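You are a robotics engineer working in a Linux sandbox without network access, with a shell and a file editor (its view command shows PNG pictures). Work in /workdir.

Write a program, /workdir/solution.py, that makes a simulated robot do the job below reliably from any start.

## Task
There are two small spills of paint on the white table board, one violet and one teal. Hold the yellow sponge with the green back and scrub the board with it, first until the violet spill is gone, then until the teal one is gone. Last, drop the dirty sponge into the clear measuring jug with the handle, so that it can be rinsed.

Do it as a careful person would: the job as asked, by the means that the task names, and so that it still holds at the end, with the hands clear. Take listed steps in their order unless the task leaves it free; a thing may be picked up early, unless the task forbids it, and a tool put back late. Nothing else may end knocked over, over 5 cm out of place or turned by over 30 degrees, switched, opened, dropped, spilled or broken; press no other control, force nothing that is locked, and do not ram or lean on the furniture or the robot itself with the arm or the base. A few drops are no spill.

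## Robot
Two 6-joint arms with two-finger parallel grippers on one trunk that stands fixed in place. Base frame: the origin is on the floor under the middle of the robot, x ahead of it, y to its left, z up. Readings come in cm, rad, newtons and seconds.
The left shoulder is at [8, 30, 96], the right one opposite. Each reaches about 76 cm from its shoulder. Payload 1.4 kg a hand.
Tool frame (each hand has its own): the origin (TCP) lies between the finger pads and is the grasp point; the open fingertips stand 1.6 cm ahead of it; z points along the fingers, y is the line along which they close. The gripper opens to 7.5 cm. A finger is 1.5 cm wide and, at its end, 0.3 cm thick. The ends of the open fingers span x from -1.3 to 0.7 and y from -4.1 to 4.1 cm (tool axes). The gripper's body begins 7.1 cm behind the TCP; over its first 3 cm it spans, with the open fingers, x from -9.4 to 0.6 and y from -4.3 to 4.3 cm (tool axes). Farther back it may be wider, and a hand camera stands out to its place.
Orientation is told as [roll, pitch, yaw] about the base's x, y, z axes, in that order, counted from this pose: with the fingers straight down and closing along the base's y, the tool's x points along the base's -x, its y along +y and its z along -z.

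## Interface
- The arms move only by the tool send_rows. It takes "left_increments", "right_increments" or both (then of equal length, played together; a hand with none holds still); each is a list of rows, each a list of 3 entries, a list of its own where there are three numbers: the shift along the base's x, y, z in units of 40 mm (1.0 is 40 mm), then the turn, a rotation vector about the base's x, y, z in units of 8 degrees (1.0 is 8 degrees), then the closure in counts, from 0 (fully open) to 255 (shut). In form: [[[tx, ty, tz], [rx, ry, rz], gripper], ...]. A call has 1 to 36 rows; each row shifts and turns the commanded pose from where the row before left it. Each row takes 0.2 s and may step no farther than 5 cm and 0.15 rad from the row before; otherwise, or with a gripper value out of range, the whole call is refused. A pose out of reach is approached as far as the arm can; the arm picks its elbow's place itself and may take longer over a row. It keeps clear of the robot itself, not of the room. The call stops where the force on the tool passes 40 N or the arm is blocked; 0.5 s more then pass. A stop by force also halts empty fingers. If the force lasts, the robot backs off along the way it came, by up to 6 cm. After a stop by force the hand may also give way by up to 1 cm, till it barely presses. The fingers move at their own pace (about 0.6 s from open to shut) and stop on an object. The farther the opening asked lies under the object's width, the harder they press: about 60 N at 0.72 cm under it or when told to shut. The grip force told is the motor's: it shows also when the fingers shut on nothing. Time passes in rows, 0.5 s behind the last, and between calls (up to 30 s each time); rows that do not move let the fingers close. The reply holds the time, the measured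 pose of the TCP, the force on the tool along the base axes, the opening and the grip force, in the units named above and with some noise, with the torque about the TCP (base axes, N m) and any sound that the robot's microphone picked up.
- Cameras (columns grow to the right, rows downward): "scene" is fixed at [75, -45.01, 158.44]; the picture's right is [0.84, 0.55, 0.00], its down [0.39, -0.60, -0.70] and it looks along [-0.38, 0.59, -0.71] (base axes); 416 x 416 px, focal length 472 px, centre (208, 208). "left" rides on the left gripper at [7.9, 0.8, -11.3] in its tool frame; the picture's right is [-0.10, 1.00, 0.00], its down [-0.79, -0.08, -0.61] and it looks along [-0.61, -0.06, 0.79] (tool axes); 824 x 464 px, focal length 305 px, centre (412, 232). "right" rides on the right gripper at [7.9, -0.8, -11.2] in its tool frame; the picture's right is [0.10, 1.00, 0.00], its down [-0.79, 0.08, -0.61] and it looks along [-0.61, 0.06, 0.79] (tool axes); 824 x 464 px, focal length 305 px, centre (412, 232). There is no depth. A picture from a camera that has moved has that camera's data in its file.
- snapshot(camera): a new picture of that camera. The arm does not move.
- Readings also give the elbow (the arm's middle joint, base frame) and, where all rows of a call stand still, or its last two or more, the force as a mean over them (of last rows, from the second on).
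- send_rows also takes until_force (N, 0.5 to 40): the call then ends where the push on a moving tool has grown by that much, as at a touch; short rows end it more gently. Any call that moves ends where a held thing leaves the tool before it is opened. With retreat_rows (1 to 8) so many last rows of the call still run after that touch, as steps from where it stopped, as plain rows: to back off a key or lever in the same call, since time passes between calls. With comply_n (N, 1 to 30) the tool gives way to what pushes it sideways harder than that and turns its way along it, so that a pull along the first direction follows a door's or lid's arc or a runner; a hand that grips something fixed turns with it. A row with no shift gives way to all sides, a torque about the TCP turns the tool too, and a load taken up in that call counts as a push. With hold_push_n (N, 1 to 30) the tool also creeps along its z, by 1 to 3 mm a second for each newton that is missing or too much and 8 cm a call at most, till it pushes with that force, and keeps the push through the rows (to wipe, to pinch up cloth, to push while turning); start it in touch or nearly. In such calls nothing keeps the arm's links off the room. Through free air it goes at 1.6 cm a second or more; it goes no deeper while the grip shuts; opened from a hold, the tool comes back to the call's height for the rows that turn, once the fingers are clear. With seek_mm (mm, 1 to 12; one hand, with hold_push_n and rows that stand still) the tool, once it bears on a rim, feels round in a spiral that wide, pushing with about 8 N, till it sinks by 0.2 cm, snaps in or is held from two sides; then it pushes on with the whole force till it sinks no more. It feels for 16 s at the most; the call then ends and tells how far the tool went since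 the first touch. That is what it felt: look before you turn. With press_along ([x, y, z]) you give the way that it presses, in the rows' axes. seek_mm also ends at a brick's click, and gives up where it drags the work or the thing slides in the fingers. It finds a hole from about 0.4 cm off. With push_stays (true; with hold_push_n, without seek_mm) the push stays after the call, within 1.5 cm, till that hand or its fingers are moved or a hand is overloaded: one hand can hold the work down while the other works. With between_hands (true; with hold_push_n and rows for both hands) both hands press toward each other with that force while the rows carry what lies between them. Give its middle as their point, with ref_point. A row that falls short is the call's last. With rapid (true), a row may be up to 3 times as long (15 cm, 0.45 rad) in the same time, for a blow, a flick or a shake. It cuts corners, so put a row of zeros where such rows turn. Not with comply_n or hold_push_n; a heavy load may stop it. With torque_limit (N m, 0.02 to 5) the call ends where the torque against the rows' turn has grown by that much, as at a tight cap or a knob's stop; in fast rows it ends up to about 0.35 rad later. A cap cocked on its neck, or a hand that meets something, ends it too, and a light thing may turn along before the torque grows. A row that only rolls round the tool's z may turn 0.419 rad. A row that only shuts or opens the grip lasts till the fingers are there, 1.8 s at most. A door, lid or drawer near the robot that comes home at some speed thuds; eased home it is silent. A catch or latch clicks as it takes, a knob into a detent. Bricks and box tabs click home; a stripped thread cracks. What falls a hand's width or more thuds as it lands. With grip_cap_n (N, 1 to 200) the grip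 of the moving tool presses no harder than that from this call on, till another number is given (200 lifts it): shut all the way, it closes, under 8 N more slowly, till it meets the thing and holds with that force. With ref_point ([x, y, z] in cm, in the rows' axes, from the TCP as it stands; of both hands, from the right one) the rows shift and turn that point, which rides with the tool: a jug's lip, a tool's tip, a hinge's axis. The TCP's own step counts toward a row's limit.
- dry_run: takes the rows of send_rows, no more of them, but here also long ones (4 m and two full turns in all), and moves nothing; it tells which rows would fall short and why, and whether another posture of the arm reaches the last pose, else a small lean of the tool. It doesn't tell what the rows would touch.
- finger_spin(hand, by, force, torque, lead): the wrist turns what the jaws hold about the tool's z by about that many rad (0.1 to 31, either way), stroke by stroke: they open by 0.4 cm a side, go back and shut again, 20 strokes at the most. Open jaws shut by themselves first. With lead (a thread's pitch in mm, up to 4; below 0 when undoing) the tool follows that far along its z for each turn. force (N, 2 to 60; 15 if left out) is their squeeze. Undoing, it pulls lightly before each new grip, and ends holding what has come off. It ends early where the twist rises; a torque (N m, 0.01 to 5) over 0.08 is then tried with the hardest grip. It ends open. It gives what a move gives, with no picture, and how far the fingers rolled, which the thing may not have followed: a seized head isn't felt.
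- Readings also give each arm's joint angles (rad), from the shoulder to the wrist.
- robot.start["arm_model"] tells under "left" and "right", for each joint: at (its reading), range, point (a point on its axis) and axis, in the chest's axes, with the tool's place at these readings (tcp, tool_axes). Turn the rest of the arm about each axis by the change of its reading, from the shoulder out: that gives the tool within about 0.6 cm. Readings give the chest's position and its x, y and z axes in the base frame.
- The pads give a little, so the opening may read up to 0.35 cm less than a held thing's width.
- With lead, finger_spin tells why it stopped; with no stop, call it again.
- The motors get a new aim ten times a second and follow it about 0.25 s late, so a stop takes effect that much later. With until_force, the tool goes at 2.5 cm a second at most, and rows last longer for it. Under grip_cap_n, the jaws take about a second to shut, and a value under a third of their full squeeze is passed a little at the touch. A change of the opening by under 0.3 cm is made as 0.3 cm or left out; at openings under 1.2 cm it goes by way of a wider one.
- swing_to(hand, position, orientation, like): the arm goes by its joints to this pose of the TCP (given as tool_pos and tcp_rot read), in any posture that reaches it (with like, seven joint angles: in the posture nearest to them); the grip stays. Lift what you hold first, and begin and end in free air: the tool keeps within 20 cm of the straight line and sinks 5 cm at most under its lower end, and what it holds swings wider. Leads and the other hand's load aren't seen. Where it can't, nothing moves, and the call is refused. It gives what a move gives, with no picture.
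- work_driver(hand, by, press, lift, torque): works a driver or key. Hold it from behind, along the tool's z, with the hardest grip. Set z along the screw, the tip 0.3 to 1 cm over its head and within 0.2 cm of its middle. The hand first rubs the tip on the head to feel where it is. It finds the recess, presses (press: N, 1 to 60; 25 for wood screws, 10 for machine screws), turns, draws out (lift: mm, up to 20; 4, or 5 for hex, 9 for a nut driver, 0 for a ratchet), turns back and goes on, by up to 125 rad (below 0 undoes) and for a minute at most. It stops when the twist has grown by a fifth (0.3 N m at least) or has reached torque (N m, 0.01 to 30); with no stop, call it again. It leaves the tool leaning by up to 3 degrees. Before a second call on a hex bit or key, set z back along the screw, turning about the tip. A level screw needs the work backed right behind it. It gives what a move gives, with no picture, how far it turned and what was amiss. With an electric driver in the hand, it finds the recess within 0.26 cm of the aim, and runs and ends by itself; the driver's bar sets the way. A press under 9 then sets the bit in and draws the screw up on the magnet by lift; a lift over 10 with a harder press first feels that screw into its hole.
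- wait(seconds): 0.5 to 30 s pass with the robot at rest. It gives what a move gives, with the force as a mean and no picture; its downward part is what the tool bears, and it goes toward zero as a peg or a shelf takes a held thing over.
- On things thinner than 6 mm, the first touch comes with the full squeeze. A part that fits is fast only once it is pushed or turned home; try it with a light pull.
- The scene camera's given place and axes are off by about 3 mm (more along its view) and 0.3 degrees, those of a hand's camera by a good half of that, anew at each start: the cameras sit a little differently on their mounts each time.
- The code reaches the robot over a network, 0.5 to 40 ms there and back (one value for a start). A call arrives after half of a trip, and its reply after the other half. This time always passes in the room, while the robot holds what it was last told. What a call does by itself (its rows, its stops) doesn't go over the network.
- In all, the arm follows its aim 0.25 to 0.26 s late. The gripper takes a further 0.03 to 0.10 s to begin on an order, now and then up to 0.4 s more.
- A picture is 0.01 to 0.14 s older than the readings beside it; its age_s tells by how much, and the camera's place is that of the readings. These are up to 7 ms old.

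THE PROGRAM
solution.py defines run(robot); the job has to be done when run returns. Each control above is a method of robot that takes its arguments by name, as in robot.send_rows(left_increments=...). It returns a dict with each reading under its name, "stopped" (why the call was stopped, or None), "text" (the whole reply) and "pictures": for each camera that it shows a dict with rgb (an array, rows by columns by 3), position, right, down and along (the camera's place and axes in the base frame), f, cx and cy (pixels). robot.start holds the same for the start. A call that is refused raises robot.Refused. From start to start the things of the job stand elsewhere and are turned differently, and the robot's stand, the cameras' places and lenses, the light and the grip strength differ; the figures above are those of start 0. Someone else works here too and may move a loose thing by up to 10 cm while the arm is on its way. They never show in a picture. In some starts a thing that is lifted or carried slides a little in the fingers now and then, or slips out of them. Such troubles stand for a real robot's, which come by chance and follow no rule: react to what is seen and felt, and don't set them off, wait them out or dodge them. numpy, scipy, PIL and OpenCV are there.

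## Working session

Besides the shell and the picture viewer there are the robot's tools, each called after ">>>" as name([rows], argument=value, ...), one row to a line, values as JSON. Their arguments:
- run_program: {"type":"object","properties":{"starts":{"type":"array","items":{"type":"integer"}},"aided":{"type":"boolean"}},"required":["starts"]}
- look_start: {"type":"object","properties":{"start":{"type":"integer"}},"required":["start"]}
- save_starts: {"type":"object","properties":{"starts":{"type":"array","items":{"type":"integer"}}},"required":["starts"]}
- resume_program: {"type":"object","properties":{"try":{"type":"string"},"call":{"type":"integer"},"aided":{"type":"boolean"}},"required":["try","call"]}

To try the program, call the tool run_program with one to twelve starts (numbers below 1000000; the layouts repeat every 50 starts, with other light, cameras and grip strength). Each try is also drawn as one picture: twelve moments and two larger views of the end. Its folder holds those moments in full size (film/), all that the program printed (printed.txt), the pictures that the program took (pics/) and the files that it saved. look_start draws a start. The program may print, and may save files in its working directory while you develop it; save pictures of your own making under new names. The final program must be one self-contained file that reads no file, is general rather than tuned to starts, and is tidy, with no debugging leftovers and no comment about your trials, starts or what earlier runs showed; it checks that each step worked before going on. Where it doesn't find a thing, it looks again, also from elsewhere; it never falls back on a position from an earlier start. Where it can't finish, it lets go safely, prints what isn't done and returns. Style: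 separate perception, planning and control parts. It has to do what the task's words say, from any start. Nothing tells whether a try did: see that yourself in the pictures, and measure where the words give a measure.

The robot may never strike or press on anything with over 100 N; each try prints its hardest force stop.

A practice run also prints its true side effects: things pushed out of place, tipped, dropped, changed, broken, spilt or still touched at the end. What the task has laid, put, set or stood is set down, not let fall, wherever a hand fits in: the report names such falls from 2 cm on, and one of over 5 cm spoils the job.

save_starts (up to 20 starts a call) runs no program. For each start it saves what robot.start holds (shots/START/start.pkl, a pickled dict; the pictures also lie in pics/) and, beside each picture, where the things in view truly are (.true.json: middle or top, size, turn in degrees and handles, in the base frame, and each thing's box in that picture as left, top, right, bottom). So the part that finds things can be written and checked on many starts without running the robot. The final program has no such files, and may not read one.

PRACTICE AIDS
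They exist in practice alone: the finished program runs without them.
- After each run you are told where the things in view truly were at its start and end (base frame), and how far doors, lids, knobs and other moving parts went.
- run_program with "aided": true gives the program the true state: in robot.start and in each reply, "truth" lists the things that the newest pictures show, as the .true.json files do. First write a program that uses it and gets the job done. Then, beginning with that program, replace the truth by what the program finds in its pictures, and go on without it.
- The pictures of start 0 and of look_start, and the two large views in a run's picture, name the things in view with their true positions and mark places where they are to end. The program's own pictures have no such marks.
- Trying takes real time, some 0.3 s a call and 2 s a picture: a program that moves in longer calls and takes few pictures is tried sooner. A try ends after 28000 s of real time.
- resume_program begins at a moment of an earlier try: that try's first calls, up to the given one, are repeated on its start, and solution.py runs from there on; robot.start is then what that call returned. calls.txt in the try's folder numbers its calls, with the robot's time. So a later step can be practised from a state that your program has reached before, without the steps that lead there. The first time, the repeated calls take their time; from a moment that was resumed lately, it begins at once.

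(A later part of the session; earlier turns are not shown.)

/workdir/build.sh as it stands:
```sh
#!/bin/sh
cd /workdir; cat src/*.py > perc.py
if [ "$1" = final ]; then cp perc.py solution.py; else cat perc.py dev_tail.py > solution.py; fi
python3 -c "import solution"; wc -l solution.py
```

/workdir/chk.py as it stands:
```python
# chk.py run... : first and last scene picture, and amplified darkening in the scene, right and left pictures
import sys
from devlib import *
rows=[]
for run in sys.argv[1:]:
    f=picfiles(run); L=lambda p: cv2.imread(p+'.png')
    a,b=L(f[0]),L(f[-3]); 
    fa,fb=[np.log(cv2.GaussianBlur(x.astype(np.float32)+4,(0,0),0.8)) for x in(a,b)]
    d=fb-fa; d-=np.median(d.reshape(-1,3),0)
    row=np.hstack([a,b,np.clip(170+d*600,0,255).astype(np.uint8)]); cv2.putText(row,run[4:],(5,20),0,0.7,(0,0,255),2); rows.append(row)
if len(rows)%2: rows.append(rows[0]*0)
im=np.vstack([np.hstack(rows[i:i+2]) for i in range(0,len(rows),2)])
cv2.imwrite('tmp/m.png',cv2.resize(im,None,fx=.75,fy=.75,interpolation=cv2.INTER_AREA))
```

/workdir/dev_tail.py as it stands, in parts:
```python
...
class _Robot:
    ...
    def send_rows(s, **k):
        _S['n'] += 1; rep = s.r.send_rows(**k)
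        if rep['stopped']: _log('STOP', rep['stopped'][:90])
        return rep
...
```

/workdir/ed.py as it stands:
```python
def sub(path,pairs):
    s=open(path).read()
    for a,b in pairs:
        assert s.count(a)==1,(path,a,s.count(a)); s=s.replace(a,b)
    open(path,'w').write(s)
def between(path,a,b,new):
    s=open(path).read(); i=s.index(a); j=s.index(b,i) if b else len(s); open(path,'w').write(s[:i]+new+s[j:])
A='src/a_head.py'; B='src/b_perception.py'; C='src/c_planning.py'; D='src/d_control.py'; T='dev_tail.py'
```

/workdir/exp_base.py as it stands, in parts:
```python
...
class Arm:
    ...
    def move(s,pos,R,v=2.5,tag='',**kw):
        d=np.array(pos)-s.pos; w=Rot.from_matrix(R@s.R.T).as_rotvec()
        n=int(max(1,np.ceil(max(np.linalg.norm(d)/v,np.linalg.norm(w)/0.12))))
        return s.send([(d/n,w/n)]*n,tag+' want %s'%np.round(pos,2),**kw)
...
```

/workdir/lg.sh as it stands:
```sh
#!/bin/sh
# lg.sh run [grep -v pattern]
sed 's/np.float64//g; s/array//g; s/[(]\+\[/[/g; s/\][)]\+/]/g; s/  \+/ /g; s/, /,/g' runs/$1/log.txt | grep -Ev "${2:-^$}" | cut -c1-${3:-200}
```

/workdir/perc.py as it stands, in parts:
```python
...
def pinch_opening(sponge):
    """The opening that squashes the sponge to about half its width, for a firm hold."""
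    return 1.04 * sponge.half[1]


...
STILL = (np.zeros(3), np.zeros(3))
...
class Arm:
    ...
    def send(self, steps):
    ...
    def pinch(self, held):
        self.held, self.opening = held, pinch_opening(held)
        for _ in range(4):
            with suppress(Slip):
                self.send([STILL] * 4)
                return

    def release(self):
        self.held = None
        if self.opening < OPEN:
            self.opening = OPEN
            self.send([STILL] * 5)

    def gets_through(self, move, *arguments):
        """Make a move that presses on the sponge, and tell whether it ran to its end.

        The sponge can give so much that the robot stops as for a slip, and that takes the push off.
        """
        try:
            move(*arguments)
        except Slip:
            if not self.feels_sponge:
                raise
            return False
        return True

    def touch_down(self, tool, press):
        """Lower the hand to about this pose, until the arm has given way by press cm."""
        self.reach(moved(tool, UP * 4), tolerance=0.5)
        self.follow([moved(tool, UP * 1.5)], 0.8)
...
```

>>> resume_program(try="016_start416", call=63, aided=true)

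```text
start 416: the program ran to its end; ended at 104 s after 36 calls; force stops 0; side effects: sponge is still touched; picture: runs/017_start416/film.png
truly, at the start (base frame, cm): sponge middle [51.1, -2.8, 77.6]; measuring jug middle [49.5, 17.5, 83.2], turned -45.0 degrees; paper towel middle [68.8, 41.1, 76.0], its own corners [[49.1, 39.6, 76.1], [70.3, 21.4, 76.0], [88.4, 42.7, 76.0], [67.2, 60.8, 76.1]], 100% lying open; spirit level middle [70.4, -8.8, 78.6], turned -45.0 degrees; dial middle [78.5, 17.7, 80.8], turned to 0.0 degrees (shut 0.0, open 355.0); cream grip mat middle [30.3, 68.5, 76.2], turned -35.0 degrees; paint tray middle [26.5, 69.0, 81.1], turned to 0.0 degrees (shut 0.0, open 360.0); timer middle [78.5, 17.7, 77.7], turned -45.0 degrees
truly, at the end (base frame, cm): sponge middle [37.8, 6.5, 77.6]; measuring jug middle [49.5, 17.5, 83.2], turned -45.0 degrees; wet bloom painting middle [31.5, 70.6, 83.6], turned -70.0 degrees; spirit level middle [70.4, -8.8, 78.6], turned -45.0 degrees; paint tray middle [26.5, 69.0, 81.1], turned to 0.0 degrees (shut 0.0, open 360.0); turntable middle [26.4, 68.7, 77.9], turned -45.0 degrees; cream grip mat middle [30.3, 68.5, 76.2], turned -35.0 degrees; timer middle [78.5, 17.7, 77.7], turned -45.0 degrees; dial middle [78.5, 17.7, 80.8], turned to 0.0 degrees (shut 0.0, open 355.0)
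truly, parts that move: dial turns from 0 (shut) to 355 (open) degrees: 0 at the start, 0 to 0 on the way, 0 at the end; paint tray turns from 0 (shut) to 360 (open) degrees: 0 at the start, 0 to 0 on the way, 0 at the end; blower switch slides from 0 (shut) to 14 (open) mm: 0 at the start, 0 to 0 on the way, 0 at the end
[36.7, 5.13, 79.15] 3.34 9.9
-0.5 146 z 78.7 open 3.34 grip 9.9 Fz 2.0 
-0.5 146 z 78.41 open 3.34 grip 9.7 Fz 3.0 
-0.5 146 z 78.23 open 3.1 grip 12.1 Fz 0.2 stopped in row 1 (right hand): the held thing left the tool;
-0.5 146 z 78.21 open 3.37 grip 10.2 Fz 1.6 
-0.5 146 z 78.31 open 3.34 grip 10.6 Fz -1.0 stopped in row 1 (right hand): the held thing left the tool;
-0.5 146 z 78.28 open 3.34 grip 9.6 Fz 0.9 
-0.5 146 z 78.17 open 3.28 grip 10.0 Fz 0.5 stopped in row 1 (right hand): the held thing left the tool;
-0.5 146 z 78.17 open 3.08 grip 12.6 Fz 3.2 stopped in row 1 (right hand): the held thing left the tool;
-0.5 146 z 78.17 open 3.37 grip 10.1 Fz 2.2 
t: 81.6
left_tool_pos: [30.15, 42.17, 105.81]
left_tcp_rot: [-0.003, -0.775, -0.342]
left_force: [-0.5, -1.0, 0.4]
left_torque: [0.01, -0.02, 0.01]
left_opening: 7.5
left_finger_force: 0.0
left_joint angles: [-0.749, -0.283, 0.0, 1.847, 1.157, 0.899, -0.944]
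left_elbow: [2.12, 26.31, 121.28]
right_tool_pos: [37.38, 5.57, 78.17]
right_tcp_rot: [-0.028, -0.401, 0.903]
right_force: [-0.8, 0.1, 2.2]
r
1.5 146 z 78.93 open 3.34 grip 9.8 Fz -0.4 stopped in row 2 (right hand): the held thing left the tool;
0 146 z 78.94 open 3.34 grip 10.1 Fz -0.2 
0 157 z 78.94 open 2.64 grip 14.6 Fz -0.4 stopped in row 2 (right hand): the held thing left the tool;
0 157 z 78.93 open 2.88 grip 12.7 Fz 0.3 
-0.8 157 z 78.09 open 2.88 grip 13.4 Fz 4.8 
-0.5 157 z 77.8 open 2.97 grip 13.0 Fz 6.9 
-0.5 157 z 78.04 open 2.99 grip 12.4 Fz 0.8 stopped in row 1 (right hand): the held thing left the tool;
-0.5 157 z 78.04 open 2.99 grip 11.9 Fz 3.1 
-0.5 157 z 78.02 open 2.99 grip 12.4 Fz 4.3 
-0.5 157 z 77.89 open 3.01 grip 12.9 Fz 6.2 
-0.5 157 z 77.76 open 3.01 grip 12.6 Fz 8.1 
-0.5 157 z 77.66 open 3.01 grip 12.7 Fz 9.5 
-0.5 157 z 77.53 open 3.01 grip 13.7 Fz 11.5 
1.5 157 z 79.81 open 2.99 grip 12.4 Fz -1.5 
0 157 z 79.85 open 2.99 grip 11.5 Fz -2.6 
0 170 z 79.95 open 2.33 grip 18.5 Fz -0.4 stopped in row 2 (right hand): the held thing left the tool;
0 170 z 79.96 open 2.33 grip 18.3 Fz -0.9 
-0.8 170 z 78.56 open 2.35 grip 18.1 Fz 3.8 
-0.5 170 z 78.33 open 2.35 grip 19.5 Fz 5.9 
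-0.5 170 z 78.22 open 2.35 grip 18.5 Fz 5.2 
-0.5 170 z 78.01 open 2.35 grip 18.9 Fz 7.4 
-0.5 170 z 77.82 open 2.38 grip 19.6 Fz 8.3 
-0.5 170 z 77.68 open 2.38 grip 20.3 Fz 9.6 
-0.5 170 z 77.56 open 2.38 grip 21.0 Fz 12.1 
-0.5 170 z 77.47 open 2.4 grip 21.0 Fz 13.3 
-0.5 170 z 77.41 open 2.4 grip 21.9 Fz 16.3
```

```bash
cd /workdir && cat > solution.py <<'E'
import numpy as np
def run(robot):
    def go(dz, c, n=1, rows=None):
        r = robot.send_rows(right_increments=rows or [[[0, 0, dz / 4], [0, 0, 0], c]] * n)
        print(dz, c, 'z', r['right_tool_pos'][2], 'open', r['right_opening'], 'grip', r['right_finger_force'], 'Fz', r['right_force'][2], (r['stopped'] or '')[:40])
        return r
    s = robot.start
    print(s['right_tool_pos'], s['right_opening'], s['right_finger_force'])
    for k in range(6): r = go(-0.5, 141)
    a = np.linspace(0, 2 * np.pi, 19); p = 3.0 * np.c_[np.cos(a) - 1, -np.sin(a), 0 * a]
    for k in range(5): go(0, 141, rows=[[(d / 4).tolist(), [0, 0, 0], 141] for d in np.diff(p, axis=0)])
    go(1.5, 141, 4)
    for c in (142, 143, 144, 145, 146, 147, 148, 149, 150, 151): go(0.05, c, 2)
E
```

```text
(no output)
```

>>> resume_program(try="016_start416", call=63, aided=true)

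```text
start 416: the program ran to its end; ended at 106 s after 22 calls; force stops 0; side effects: sponge is still touched; picture: runs/018_start416/film.png
truly, at the start (base frame, cm): sponge middle [51.1, -2.8, 77.6]; measuring jug middle [49.5, 17.5, 83.2], turned -45.0 degrees; paper towel middle [68.8, 41.1, 76.0], its own corners [[49.1, 39.6, 76.1], [70.3, 21.4, 76.0], [88.4, 42.7, 76.0], [67.2, 60.8, 76.1]], 100% lying open; spirit level middle [70.4, -8.8, 78.6], turned -45.0 degrees; dial middle [78.5, 17.7, 80.8], turned to 0.0 degrees (shut 0.0, open 355.0); cream grip mat middle [30.3, 68.5, 76.2], turned -35.0 degrees; paint tray middle [26.5, 69.0, 81.1], turned to 0.0 degrees (shut 0.0, open 360.0); timer middle [78.5, 17.7, 77.7], turned -45.0 degrees
truly, at the end (base frame, cm): sponge middle [36.3, 5.6, 82.8]; measuring jug middle [49.5, 17.5, 83.2], turned -45.0 degrees; wet bloom painting middle [31.5, 70.6, 83.6], turned -70.0 degrees; paint tray middle [26.5, 69.0, 81.1], turned to 0.0 degrees (shut 0.0, open 360.0); spirit level middle [70.4, -8.8, 78.6], turned -45.0 degrees; turntable middle [26.4, 68.7, 77.9], turned -45.0 degrees; cream grip mat middle [30.3, 68.5, 76.2], turned -35.0 degrees; dial middle [78.5, 17.7, 80.8], turned to 0.0 degrees (shut 0.0, open 355.0); timer middle [78.5, 17.7, 77.7], turned -45.0 degrees
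truly, parts that move: dial turns from 0 (shut) to 355 (open) degrees: 0 at the start, 0 to 0 on the way, 0 at the end; paint tray turns from 0 (shut) to 360 (open) degrees: 0 at the start, 0 to 0 on the way, 0 at the end
[36.7, 5.13, 79.15] 3.34 9.9
-0.5 141 z 78.7 open 3.34 grip 9.9 Fz 2.0 
-0.5 141 z 78.41 open 3.34 grip 9.7 Fz 3.0 
-0.5 141 z 78.19 open 3.37 grip 10.4 Fz 4.0 
-0.5 141 z 78.01 open 3.37 grip 10.3 Fz 5.3 
-0.5 141 z 77.88 open 3.37 grip 10.5 Fz 6.4 
-0.5 141 z 77.65 open 3.5 grip 9.8 Fz 8.4 
0 141 z 77.99 open 3.41 grip 10.0 Fz -0.2 stopped in row 4 (right hand): the held 
0 141 z 78.04 open 3.39 grip 10.0 Fz -0.2 
0 141 z 78.01 open 3.39 grip 9.7 Fz 0.8 
0 141 z 78.06 open 3.39 grip 10.1 Fz 0.9 
0 141 z 78.04 open 3.39 grip 9.7 Fz 0.2 
1.5 141 z 82.74 open 3.39 grip 9.4 Fz -2.8 
0.05 142 z 82.87 open 3.39 grip 9.4 Fz -1.5 
0.05 143 z 82.87 open 3.39 grip 9.3 Fz -2.4 
0.05 144 z 83.02 open 3.39 grip 9.8 Fz -3.1 
0.05 145 z 83.05 open 3.37 grip 9.8 Fz -3.2 
0.05 146 z 83.1 open 3.37 grip 8.7 Fz -2.1 
0.05 147 z 83.34 open 3.23 grip 10.1 Fz 0.2 stopped in row 1 (right hand): the held 
0.05 148 z 83.35 open 3.32 grip 10.1 Fz 0.5 stopped in row 1 (right hand): the held 
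0.05 149 z 83.37 open 2.46 grip 17.0 Fz -0.2 stopped in row 2 (right hand): the held 
0.05 150 z 83.35 open 3.19 grip 11.2 Fz 0.6 
0.05 151 z 83.34 open 3.19 grip 10.6 Fz 0.0
```

```bash
cd /workdir && python3 - <<'E'
from ed import *
sub(D,[('''            with suppress(Slip):
                self.send([STILL] * 4)
                return

    def release(self):
''','''            with suppress(Slip):
                self.send([STILL] * 4)
                break
        self.steady_grip()

    def steady_grip(self):
        """Ask for the opening that the fingers have, since a correction is taken for a slip."""
        if self.feels_sponge:
            opening = self.rig.readings[f"{self.side}_opening"]
            self.opening = min(opening + 0.08, pinch_opening(self.held) + 0.5)

    def release(self):
'''),
('''        try:
            move(*arguments)
        except Slip:
            if not self.feels_sponge:
                raise
            return False
        return True
''','''        try:
            move(*arguments)
            return True
        except Slip:
            if not self.feels_sponge:
                raise
            return False
        finally:
            self.steady_grip()
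''')])
s=open('chk.py').read()
s=s.replace("a,b=L(f[0]),L(f[-3]); ","sc=[p for p in f if p.endswith('scene')]; a,b=L(sc[1]),L(sc[-1]); ")
open('chk.py','w').write(s)
E
./build.sh; python3 chk.py 016_start410 016_start407
```

```text
1562 solution.py
```

View /workdir/tmp/m.png

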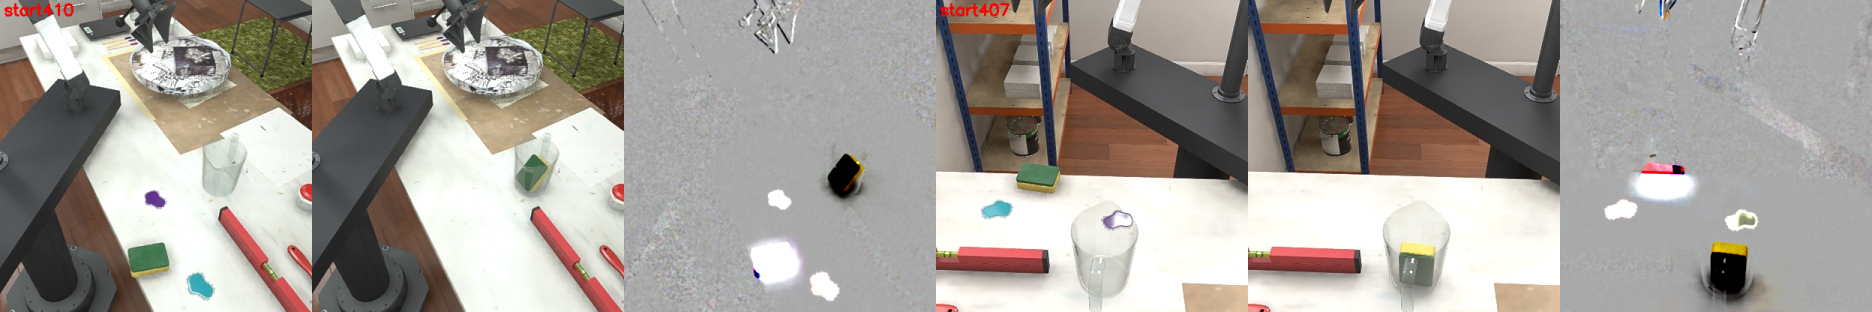

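>>> run_program(starts=[416,410,308,300,502,503,506,509,512,514,518,519], aided=false)

```text
start 416: the program ran to its end; ended at 203 s after 138 calls; force stops 0; side effects: none; picture: runs/019_start416/film.png
truly, at the start (base frame, cm): sponge middle [51.1, -2.8, 77.6]; measuring jug middle [49.5, 17.5, 83.2], turned -45.0 degrees; paper towel middle [68.8, 41.1, 76.0], its own corners [[49.1, 39.6, 76.1], [70.3, 21.4, 76.0], [88.4, 42.7, 76.0], [67.2, 60.8, 76.1]], 100% lying open; spirit level middle [70.4, -8.8, 78.6], turned -45.0 degrees; dial middle [78.5, 17.7, 80.8], turned to 0.0 degrees (shut 0.0, open 355.0); cream grip mat middle [30.3, 68.5, 76.2], turned -35.0 degrees; paint tray middle [26.5, 69.0, 81.1], turned to 0.0 degrees (shut 0.0, open 360.0); timer middle [78.5, 17.7, 77.7], turned -45.0 degrees
truly, at the end (base frame, cm): sponge middle [48.3, 19.1, 81.0]; measuring jug middle [49.5, 17.5, 83.2], turned -45.0 degrees; paint tray middle [26.5, 69.0, 81.1], turned to 0.0 degrees (shut 0.0, open 360.0); cream grip mat middle [30.3, 68.5, 76.2], turned -35.0 degrees
truly, parts that move: dial turns from 0 (shut) to 355 (open) degrees: 0 at the start, 0 to 0 on the way, 0 at the end; paint tray turns from 0 (shut) to 360 (open) degrees: 0 at the start, 0 to 0 on the way, 0 at the end; medium pump slides from 0 (shut) to 13 (open) mm: -0 at the start, -0 to -0 on the way, -0 at the end; gas knob of the torch turns from 0 (shut) to 90 (open) degrees: 0 at the start, 0 to 0 on the way, 0 at the end; igniter of the torch slides from 0 (shut) to 4 (open) mm: -0 at the start, -0 to -0 on the way, -0 at the end
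Both spills are gone and the sponge is in the jug.

start 410: the program ran to its end; ended at 186 s after 123 calls; force stops 0; side effects: none; picture: runs/019_start410/film.png
truly, at the start (base frame, cm): sponge middle [45.0, -10.1, 77.6]; measuring jug middle [57.0, 21.9, 83.2], turned 79.0 degrees; paper towel middle [72.3, 44.7, 76.0], its own corners [[52.6, 43.1, 76.1], [73.9, 25.0, 76.0], [92.0, 46.2, 76.0], [70.8, 64.3, 76.1]], 100% lying open; spirit level middle [73.9, -5.3, 78.6], turned -45.0 degrees; dial middle [82.0, 21.2, 80.8], turned to 0.0 degrees (shut 0.0, open 355.0); cream grip mat middle [33.8, 72.0, 76.2], turned -35.0 degrees; paint tray middle [30.0, 72.5, 81.1], turned to 0.0 degrees (shut 0.0, open 360.0); wet bloom painting middle [35.0, 74.1, 83.6], turned -70.0 degrees; timer middle [82.0, 21.2, 77.7], turned -45.0 degrees
truly, at the end (base frame, cm): sponge middle [57.1, 20.4, 81.0]; measuring jug middle [57.0, 21.9, 83.2], turned 79.0 degrees; wet bloom painting middle [35.0, 74.1, 83.6], turned -70.0 degrees; paint tray middle [30.0, 72.5, 81.1], turned to 0.0 degrees (shut 0.0, open 360.0); cream grip mat middle [33.8, 72.0, 76.2], turned -35.0 degrees
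truly, parts that move: dial turns from 0 (shut) to 355 (open) degrees: 0 at the start, 0 to 0 on the way, 0 at the end; paint tray turns from 0 (shut) to 360 (open) degrees: 0 at the start, 0 to 0 on the way, 0 at the end; medium pump slides from 0 (shut) to 13 (open) mm: -0 at the start, -0 to -0 on the way, -0 at the end; gas knob of the torch turns from 0 (shut) to 90 (open) degrees: 0 at the start, 0 to 0 on the way, 0 at the end; igniter of the torch slides from 0 (shut) to 4 (open) mm: -0 at the start, -0 to -0 on the way, -0 at the end; spray cleaner trigger turns from 0 (shut) to 20 (open) degrees: -0 at the start, -0 to -0 on the way, -0 at the end
Both spills are gone and the sponge is in the jug.

start 308: the program ran to its end; ended at 193 s after 133 calls; force stops 0; side effects: none; picture: runs/019_start308/film.png
truly, at the start (base frame, cm): sponge middle [49.4, -19.6, 77.6]; measuring jug middle [57.2, 10.5, 83.2], turned -58.0 degrees; paint tray middle [33.6, 61.9, 81.1], turned to 0.0 degrees (shut 0.0, open 360.0); cream grip mat middle [37.3, 61.4, 76.2], turned -35.0 degrees; wet bloom painting middle [38.5, 63.5, 83.6], turned -70.0 degrees; paper towel middle [75.8, 34.0, 76.0], its own corners [[56.2, 32.5, 76.1], [77.4, 14.4, 76.0], [95.5, 35.6, 76.0], [74.3, 53.7, 76.1]], 100% lying open; spirit level middle [77.4, -15.9, 78.6], turned -45.0 degrees
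truly, at the end (base frame, cm): sponge middle [56.7, 11.8, 80.9]; measuring jug middle [57.2, 10.5, 83.2], turned -58.0 degrees; paint tray middle [33.6, 61.9, 81.1], turned to 0.0 degrees (shut 0.0, open 360.0); wet bloom painting middle [38.5, 63.5, 83.6], turned -70.0 degrees; turntable middle [33.4, 61.6, 77.9], turned -45.0 degrees; cream grip mat middle [37.3, 61.4, 76.2], turned -35.0 degrees
truly, parts that move: paint tray turns from 0 (shut) to 360 (open) degrees: 0 at the start, 0 to 0 on the way, 0 at the end; dial turns from 0 (shut) to 355 (open) degrees: 0 at the start, 0 to 0 on the way, 0 at the end; medium pump slides from 0 (shut) to 13 (open) mm: -0 at the start, -0 to -0 on the way, -0 at the end; gas knob of the torch turns from 0 (shut) to 90 (open) degrees: 0 at the start, 0 to 0 on the way, 0 at the end; igniter of the torch slides from 0 (shut) to 4 (open) mm: -0 at the start, -0 to -0 on the way, -0 at the end
Both spills are gone and the sponge is in the jug.

start 300: the program ran to its end; ended at 259 s after 165 calls; force stops 0; side effects: none; picture: runs/019_start300/film.png
truly, at the start (base frame, cm): sponge middle [45.1, -10.6, 77.6]; measuring jug middle [54.5, 22.4, 83.2], turned 75.0 degrees; paper towel middle [72.3, 44.7, 76.0], its own corners [[52.6, 43.1, 76.1], [73.9, 25.0, 76.0], [92.0, 46.2, 76.0], [70.8, 64.3, 76.1]], 100% lying open; spirit level middle [73.9, -5.3, 78.6], turned -45.0 degrees; dial middle [82.0, 21.2, 80.8], turned to 0.0 degrees (shut 0.0, open 355.0); cream grip mat middle [33.8, 72.0, 76.2], turned -35.0 degrees; paint tray middle [30.0, 72.5, 81.1], turned to 0.0 degrees (shut 0.0, open 360.0); timer middle [82.0, 21.2, 77.7], turned -45.0 degrees; wet bloom painting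 middle [35.0, 74.1, 83.6], turned -70.0 degrees
truly, at the end (base frame, cm): sponge middle [54.4, 21.1, 81.0]; measuring jug middle [54.5, 22.4, 83.2], turned 75.0 degrees; wet bloom painting middle [35.0, 74.1, 83.6], turned -70.0 degrees; paint tray middle [30.0, 72.5, 81.1], turned to 0.0 degrees (shut 0.0, open 360.0); cream grip mat middle [33.8, 72.0, 76.2], turned -35.0 degrees
truly, parts that move: dial turns from 0 (shut) to 355 (open) degrees: 0 at the start, 0 to 0 on the way, 0 at the end; paint tray turns from 0 (shut) to 360 (open) degrees: 0 at the start, 0 to 0 on the way, 0 at the end; medium pump slides from 0 (shut) to 13 (open) mm: -0 at the start, -0 to -0 on the way, -0 at the end; gas knob of the torch turns from 0 (shut) to 90 (open) degrees: 0 at the start, 0 to 0 on the way, 0 at the end
Both spills are gone and the sponge is in the jug.

start 502: the program ran to its end; ended at 309 s after 193 calls; force stops 0; side effects: none; picture: runs/019_start502/film.png
truly, at the start (base frame, cm): sponge middle [41.6, -5.7, 77.6]; measuring jug middle [51.4, 15.7, 83.2], turned 127.0 degrees; paper towel middle [68.8, 41.1, 76.0], its own corners [[49.1, 39.6, 76.1], [70.3, 21.4, 76.0], [88.4, 42.7, 76.0], [67.2, 60.8, 76.1]], 100% lying open; spirit level middle [70.4, -8.8, 78.6], turned -45.0 degrees; dial middle [78.5, 17.7, 80.8], turned to 0.0 degrees (shut 0.0, open 355.0); cream grip mat middle [30.3, 68.5, 76.2], turned -35.0 degrees; paint tray middle [26.5, 69.0, 81.1], turned to 0.0 degrees (shut 0.0, open 360.0); timer middle [78.5, 17.7, 77.7], turned -45.0 degrees
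truly, at the end (base frame, cm): sponge middle [52.5, 14.8, 80.9]; measuring jug middle [51.5, 15.8, 83.2], turned 127.0 degrees; paint tray middle [26.5, 69.0, 81.1], turned to 0.0 degrees (shut 0.0, open 360.0); cream grip mat middle [30.3, 68.5, 76.2], turned -35.0 degrees
truly, parts that move: dial turns from 0 (shut) to 355 (open) degrees: 0 at the start, 0 to 0 on the way, 0 at the end; paint tray turns from 0 (shut) to 360 (open) degrees: 0 at the start, 0 to 0 on the way, 0 at the end; medium pump slides from 0 (shut) to 13 (open) mm: -0 at the start, -0 to -0 on the way, -0 at the end; gas knob of the torch turns from 0 (shut) to 90 (open) degrees: 0 at the start, 0 to 0 on the way, 0 at the end; igniter of the torch slides from 0 (shut) to 4 (open) mm: -0 at the start, -0 to -0 on the way, -0 at the end
Both spills are gone and the sponge is in the jug.

start 503: the program ran to its end; ended at 251 s after 160 calls; force stops 0; side effects: none; picture: runs/019_start503/film.png
truly, at the start (base frame, cm): sponge middle [40.9, -9.7, 77.6]; measuring jug middle [48.0, 21.5, 83.2], turned -77.0 degrees; spirit level middle [70.4, -8.8, 78.6], turned -45.0 degrees; paint tray middle [26.5, 69.0, 81.1], turned to 0.0 degrees (shut 0.0, open 360.0); cream grip mat middle [30.3, 68.5, 76.2], turned -35.0 degrees; paper towel middle [68.8, 41.1, 76.0], its own corners [[49.1, 39.6, 76.1], [70.3, 21.4, 76.0], [88.4, 42.7, 76.0], [67.2, 60.8, 76.1]], 100% lying open
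truly, at the end (base frame, cm): sponge middle [47.3, 23.6, 81.1]; measuring jug middle [48.0, 21.5, 83.2], turned -77.0 degrees; paint tray middle [26.5, 69.0, 81.1], turned to 0.0 degrees (shut 0.0, open 360.0); cream grip mat middle [30.3, 68.5, 76.2], turned -35.0 degrees
truly, parts that move: paint tray turns from 0 (shut) to 360 (open) degrees: 0 at the start, 0 to 0 on the way, 0 at the end; dial turns from 0 (shut) to 355 (open) degrees: 0 at the start, 0 to 0 on the way, 0 at the end; medium pump slides from 0 (shut) to 13 (open) mm: -0 at the start, -0 to -0 on the way, -0 at the end; gas knob of the torch turns from 0 (shut) to 90 (open) degrees: 0 at the start, 0 to 0 on the way, 0 at the end; igniter of the torch slides from 0 (shut) to 4 (open) mm: -0 at the start, -0 to -0 on the way, -0 at the end
Both spills are gone and the sponge is in the jug.

start 506: the program ran to its end; ended at 187 s after 128 calls; force stops 0; side effects: none; picture: runs/019_start506/film.png
truly, at the start (base frame, cm): sponge middle [49.4, -11.5, 77.6]; measuring jug middle [53.3, 13.1, 83.2], turned 38.0 degrees; paper towel middle [68.8, 34.0, 76.0], its own corners [[49.1, 32.5, 76.1], [70.3, 14.4, 76.0], [88.4, 35.6, 76.0], [67.2, 53.7, 76.1]], 100% lying open; wet bloom painting middle [31.5, 63.5, 83.6], turned -70.0 degrees; spirit level middle [70.4, -15.9, 78.6], turned -45.0 degrees; cream grip mat middle [30.3, 61.4, 76.2], turned -35.0 degrees; paint tray middle [26.5, 61.9, 81.1], turned to 0.0 degrees (shut 0.0, open 360.0); dial middle [78.5, 10.6, 80.8], turned to 0.0 degrees (shut 0.0, open 355.0); timer middle [78.5, 10.6, 77.7], turned -45.0 degrees
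truly, at the end (base frame, cm): sponge middle [52.0, 12.7, 81.1]; measuring jug middle [53.3, 13.1, 83.2], turned 38.0 degrees; wet bloom painting middle [31.5, 63.5, 83.6], turned -70.0 degrees; paint tray middle [26.5, 61.9, 81.1], turned to 0.0 degrees (shut 0.0, open 360.0); cream grip mat middle [30.3, 61.4, 76.2], turned -35.0 degrees
truly, parts that move: paint tray turns from 0 (shut) to 360 (open) degrees: 0 at the start, 0 to 0 on the way, 0 at the end; dial turns from 0 (shut) to 355 (open) degrees: 0 at the start, 0 to 0 on the way, 0 at the end; gas knob of the torch turns from 0 (shut) to 90 (open) degrees: 0 at the start, 0 to 0 on the way, 0 at the end; igniter of the torch slides from 0 (shut) to 4 (open) mm: -0 at the start, -0 to -0 on the way, -0 at the end
Both spills are gone and the sponge is in the jug.

start 509: the program ran to its end; ended at 257 s after 182 calls; force stops 0; side effects: none; picture: runs/019_start509/film.png
truly, at the start (base frame, cm): sponge middle [47.2, -10.3, 77.6]; measuring jug middle [70.9, 15.6, 83.2], turned 136.0 degrees; paint tray middle [37.1, 65.5, 81.1], turned to 0.0 degrees (shut 0.0, open 360.0); cream grip mat middle [40.9, 65.0, 76.2], turned -35.0 degrees; wet bloom painting middle [42.1, 67.0, 83.6], turned -70.0 degrees; paper towel middle [79.4, 37.6, 76.0], its own corners [[59.7, 36.0, 76.1], [80.9, 17.9, 76.0], [99.0, 39.1, 76.0], [77.8, 57.2, 76.1]], 100% lying open
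truly, at the end (base frame, cm): sponge middle [72.8, 14.1, 81.1]; measuring jug middle [70.9, 15.6, 83.2], turned 136.0 degrees; paint tray middle [37.1, 65.5, 81.1], turned to 0.0 degrees (shut 0.0, open 360.0); wet bloom painting middle [42.1, 67.0, 83.6], turned -70.0 degrees; turntable middle [37.0, 65.1, 77.9], turned -45.0 degrees; cream grip mat middle [40.9, 65.0, 76.2], turned -35.0 degrees
truly, parts that move: paint tray turns from 0 (shut) to 360 (open) degrees: 0 at the start, 0 to 0 on the way, 0 at the end; dial turns from 0 (shut) to 355 (open) degrees: 0 at the start, 0 to 0 on the way, 0 at the end; medium pump slides from 0 (shut) to 13 (open) mm: -0 at the start, -0 to -0 on the way, -0 at the end; gas knob of the torch turns from 0 (shut) to 90 (open) degrees: 0 at the start, 0 to 0 on the way, 0 at the end; spray cleaner trigger turns from 0 (shut) to 20 (open) degrees: -0 at the start, -0 to -0 on the way, -0 at the end
Setback: this hold does not reach the jug
Both spills are gone and the sponge is in the jug.

start 512: the program ran to its end; ended at 192 s after 131 calls; force stops 0; side effects: none; picture: runs/019_start512/film.png
truly, at the start (base frame, cm): sponge middle [37.5, -3.5, 77.6]; measuring jug middle [53.6, 24.1, 83.2], turned 48.0 degrees; paper towel middle [72.3, 44.7, 76.0], its own corners [[52.6, 43.1, 76.1], [73.9, 25.0, 76.0], [92.0, 46.2, 76.0], [70.8, 64.3, 76.1]], 100% lying open; spirit level middle [73.9, -5.3, 78.6], turned -45.0 degrees; cream grip mat middle [33.8, 72.0, 76.2], turned -35.0 degrees; dial middle [82.0, 21.2, 80.8], turned to 0.0 degrees (shut 0.0, open 355.0); timer middle [82.0, 21.2, 77.7], turned -45.0 degrees
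truly, at the end (base frame, cm): sponge middle [52.1, 23.3, 81.1]; measuring jug middle [53.6, 24.1, 83.2], turned 49.0 degrees; paint tray middle [30.0, 72.5, 81.1], turned to 0.0 degrees (shut 0.0, open 360.0); wet bloom painting middle [35.0, 74.1, 83.6], turned -70.0 degrees; cream grip mat middle [33.8, 72.0, 76.2], turned -35.0 degrees
truly, parts that move: dial turns from 0 (shut) to 355 (open) degrees: 0 at the start, 0 to 0 on the way, 0 at the end; paint tray turns from 0 (shut) to 360 (open) degrees: 0 at the start, 0 to 0 on the way, 0 at the end; medium pump slides from 0 (shut) to 13 (open) mm: -0 at the start, -0 to -0 on the way, -0 at the end; gas knob of the torch turns from 0 (shut) to 90 (open) degrees: 0 at the start, 0 to 0 on the way, 0 at the end; igniter of the torch slides from 0 (shut) to 4 (open) mm: -0 at the start, -0 to -0 on the way, -0 at the end
Both spills are gone and the sponge is in the jug.

start 514: the program ran to its end; ended at 195 s after 134 calls; force stops 0; side effects: none; picture: runs/019_start514/film.png
truly, at the start (base frame, cm): sponge middle [47.7, -3.7, 77.6]; measuring jug middle [60.9, 16.0, 83.2], turned 149.0 degrees; paper towel middle [68.8, 41.1, 76.0], its own corners [[49.1, 39.6, 76.1], [70.3, 21.4, 76.0], [88.4, 42.7, 76.0], [67.2, 60.8, 76.1]], 100% lying open; spirit level middle [70.4, -8.8, 78.6], turned -45.0 degrees; dial middle [78.5, 17.7, 80.8], turned to 0.0 degrees (shut 0.0, open 355.0); cream grip mat middle [30.3, 68.5, 76.2], turned -35.0 degrees; timer middle [78.5, 17.7, 77.7], turned -45.0 degrees
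truly, at the end (base frame, cm): sponge middle [62.4, 15.3, 80.9]; measuring jug middle [60.9, 16.0, 83.2], turned 149.0 degrees; paint tray middle [26.5, 69.0, 81.1], turned to 0.0 degrees (shut 0.0, open 360.0); cream grip mat middle [30.3, 68.5, 76.2], turned -35.0 degrees
truly, parts that move: dial turns from 0 (shut) to 355 (open) degrees: 0 at the start, 0 to 0 on the way, 0 at the end; paint tray turns from 0 (shut) to 360 (open) degrees: 0 at the start, 0 to 0 on the way, 0 at the end; medium pump slides from 0 (shut) to 13 (open) mm: -0 at the start, -0 to -0 on the way, -0 at the end; gas knob of the torch turns from 0 (shut) to 90 (open) degrees: 0 at the start, 0 to 0 on the way, 0 at the end; igniter of the torch slides from 0 (shut) to 4 (open) mm: -0 at the start, -0 to -0 on the way, -0 at the end; spray cleaner trigger turns from 0 (shut) to 20 (open) degrees: -0 at the start, -0 to -0 on the way, -0 at the end
Both spills are gone and the sponge is in the jug.

start 518: the program ran to its end; ended at 196 s after 131 calls; force stops 0; side effects: none; picture: runs/019_start518/film.png
truly, at the start (base frame, cm): sponge middle [54.1, 0.9, 77.6]; measuring jug middle [58.8, 20.0, 83.2], turned 57.0 degrees; paper towel middle [75.8, 41.1, 76.0], its own corners [[56.2, 39.6, 76.1], [77.4, 21.4, 76.0], [95.5, 42.7, 76.0], [74.3, 60.8, 76.1]], 100% lying open; paint tray middle [33.6, 69.0, 81.1], turned to 0.0 degrees (shut 0.0, open 360.0); cream grip mat middle [37.3, 68.5, 76.2], turned -35.0 degrees; wet bloom painting middle [38.5, 70.6, 83.6], turned -70.0 degrees; spirit level middle [77.4, -8.8, 78.6], turned -45.0 degrees
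truly, at the end (base frame, cm): sponge middle [58.2, 18.9, 80.9]; measuring jug middle [58.8, 20.1, 83.2], turned 58.0 degrees; paint tray middle [33.6, 69.0, 81.1], turned to 0.0 degrees (shut 0.0, open 360.0); wet bloom painting middle [38.5, 70.6, 83.6], turned -70.0 degrees; turntable middle [33.4, 68.7, 77.9], turned -45.0 degrees; cream grip mat middle [37.3, 68.5, 76.2], turned -35.0 degrees
truly, parts that move: paint tray turns from 0 (shut) to 360 (open) degrees: 0 at the start, 0 to 0 on the way, 0 at the end; dial turns from 0 (shut) to 355 (open) degrees: 0 at the start, 0 to 0 on the way, 0 at the end; medium pump slides from 0 (shut) to 13 (open) mm: -0 at the start, -0 to -0 on the way, -0 at the end; gas knob of the torch turns from 0 (shut) to 90 (open) degrees: 0 at the start, 0 to 0 on the way, 0 at the end; igniter of the torch slides from 0 (shut) to 4 (open) mm: -0 at the start, -0 to -0 on the way, -0 at the end
Both spills are gone and the sponge is in the jug.

start 519: the program ran to its end; ended at 200 s after 137 calls; force stops 0; side effects: none; picture: runs/019_start519/film.png
truly, at the start (base frame, cm): sponge middle [46.5, -11.7, 77.6]; measuring jug middle [62.9, 16.0, 83.2], turned -40.0 degrees; paper towel middle [72.3, 37.6, 76.0], its own corners [[52.6, 36.0, 76.1], [73.9, 17.9, 76.0], [92.0, 39.1, 76.0], [70.8, 57.2, 76.1]], 100% lying open; paint tray middle [30.0, 65.5, 81.1], turned to 0.0 degrees (shut 0.0, open 360.0); cream grip mat middle [33.8, 65.0, 76.2], turned -35.0 degrees; spirit level middle [73.9, -12.4, 78.6], turned -45.0 degrees
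truly, at the end (base frame, cm): sponge middle [60.7, 17.0, 81.1]; measuring jug middle [62.9, 16.0, 83.2], turned -40.0 degrees; wet bloom painting middle [35.0, 67.0, 83.6], turned -70.0 degrees; paint tray middle [30.0, 65.5, 81.1], turned to 0.0 degrees (shut 0.0, open 360.0); cream grip mat middle [33.8, 65.0, 76.2], turned -35.0 degrees
truly, parts that move: paint tray turns from 0 (shut) to 360 (open) degrees: 0 at the start, 0 to 0 on the way, 0 at the end; dial turns from 0 (shut) to 355 (open) degrees: 0 at the start, 0 to 0 on the way, 0 at the end; gas knob of the torch turns from 0 (shut) to 90 (open) degrees: 0 at the start, 0 to 0 on the way, 0 at the end; igniter of the torch slides from 0 (shut) to 4 (open) mm: -0 at the start, -0 to -0 on the way, -0 at the end; spray cleaner trigger turns from 0 (shut) to 20 (open) degrees: -0 at the start, -0 to -0 on the way, -0 at the end
Both spills are gone and the sponge is in the jug.
```

```bash
cd /workdir; grep -c STOP runs/019*/log.txt | sed 's/runs.019_start//; s/.log.txt//' | tr '\n' ' '; echo; for r in 300 502 503; do echo == $r; ./lg.sh 019_start$r '^ *[0-9.]+ +[0-9]+ (jug|calib|injug|release|hold|survey)' 150 | sed 's/the held thing left.*//'; done; python3 chk.py 019_start416 019_start410 019_start308 019_start300 019_start502 019_start503; cp tmp/m.png tmp/ma.png; python3 chk.py 019_start506 019_start509 019_start512 019_start514 019_start518 019_start519
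```

```text
300:1 308:1 410:1 416:1 502:0 503:1 506:0 509:0 512:0 514:0 518:1 519:1 
== 300
 35.6 26 choose right 0.3 [ 44.82 -10.72 78.4 ] [-25. 24. -0.] shift None clutter 17.2
 54.7 46 closed in err in tool [-0.17 -0.11 0.13] seen-plan [-0.18 0.09 0.06] seen-true [nan nan nan]
 54.7 47 STOP stopped in row 3 (right hand): 
 74.9 68 down [ 0.25 0.5 -0.55] F [-1.7,-3.6,6.7] [49. 24. 0.]
 74.9 68 spiral [4.5 3.75 3.75 4.5 4.5 4.5 4.5 4.5 4.5 4.5 4.5 4.5 ] 0.1
119.6 83 remains violet [[33.03,8.19],(0.71)),[34.23,11.48],(0.25))] insight 1.00 ['23_right','24_scene','29_right','30_scene']
132.3 97 down [ 0.45 0.61 -0.77] F [-1.8,-3.1,9.2] [55. 24. 0.]
132.3 97 spiral [4.5 4.5 4.5 4.5 4.5 4.5 4.5 4.5 4.5 4.5 4.5 4.5] 0.0
177.2 112 remains violet [] insight 1.00 ['23_right','24_scene','35_right','36_scene']
193.9 132 down [ 0.42 0.09 -0.84] F [-4.7,-1.7,6.5] [19. 24. 0.]
193.9 132 spiral [4.5 4.5 4.5 4.5 4.5 4.5 4.5 4.5 4.5 4.5 4.5 4.5] 0.0
237.8 146 remains teal [] insight 1.00 ['38_right','39_scene','44_right','45_scene']
== 502
 36.5 27 choose right 0.5 [42.13 -5.65 78.4 ] [55. 24. -0.] shift None clutter 11.0
 53.0 45 closed in err in tool [-0.01 0.03 0.1 ] seen-plan [-0.03 0.16 0.03] seen-true [nan nan nan]
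 70.9 66 down [ 0.19 0.51 -0.45] F [-1.7,-3.0,8.5] [49. 24. 0.]
 70.9 66 spiral [3.75 3. 3.75 4.5 4.5 4.5 4.5 4.5 4.5 4.5 4.5 4.5 ] 0.3
116.3 82 remains violet [[30.5 ,7.31],(0.21))] insight 1.00 ['22_right','23_scene','28_right','29_scene']
127.9 95 down [ 0.31 0.36 -0.5 ] F [-2.3,-1.2,7.8] [57. 24. 0.]
127.9 95 spiral [4.5 4.5 4.5 4.5 4.5 4.5 4.5 4.5 4.5 4.5 4.5 4.5] 0.0
172.8 110 remains violet [] insight 1.00 ['22_right','23_scene','34_right','35_scene']
189.2 130 down [ 0.44 0.11 -0.53] F [1.7,1.5,6.4] [16. 24. -0.]
189.2 130 spiral [4.5 4.5 4.5 4.5 4.5 4.5 4.5 4.5 4.5 4.5 4.5 4.5] 0.0
232.8 144 remains teal [[ 48.64,-13.3 ],(0.24)),[ 48.84,-14.21],(0.21))] insight 1.00 ['37_right','38_scene','43_right','44_scene']
245.4 159 down [ 0.48 0.12 -0.83] F [-4.7,-1.9,9.7] [21. 24. -0.]
245.4 159 spiral [4.5 4.5 4.5 4.5 4.5 4.5 4.5 4.5 4.5 4.5 4.5 4.5] 0.0
289.6 174 remains teal [] insight 1.00 ['37_right','38_scene','49_right','50_scene']
== 503
 35.9 27 choose right -0.2 [ 41.28 -10.27 78.4 ] [-53. 18. 0.] shift None clutter 11.7
 50.3 42 closed in err in tool [-0.1 0.04 -0.02] seen-plan [-0.36 0.36 0.32] seen-true [nan nan nan]
 50.3 43 STOP stopped in row 2 (right hand): 
 69.9 64 down [ 0.13 0.38 -0.44] F [-1.4,-2.0,10.1] [49. 18. 0.]
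 69.9 64 spiral [4.5 3.75 3.75 4.5 4.5 4.5 4.5 4.5 4.5 4.5 4.5 4.5 ] 0.1
113.9 79 remains violet [] insight 1.00 ['22_right','23_scene','28_right','29_scene']
129.1 98 down [ 0.5 0.06 -0.71] F [-3.0,0.2,7.2] [16. 18. -0.]
129.1 98 spiral [4.5 4.5 4.5 4.5 4.5 4.5 4.5 4.5 4.5 4.5 4.5 4.5] 0.0
172.4 112 remains teal [[ 59.84,-21.51],(1.04))] insight 1.00 ['31_right','32_scene','37_right','38_scene']
185.4 126 down [ 0.26 0.01 -0.7 ] F [4.8,0.8,6.2] [ 9. 18. 0.]
185.4 126 spiral [2.25 2.25 3. 4.5 4.5 4.5 4.5 4.5 4.5 4.5 4.5 3. ] 1.2
230.0 141 remains teal [] insight 1.00 ['31_right','32_scene','43_right','44_scene']
```

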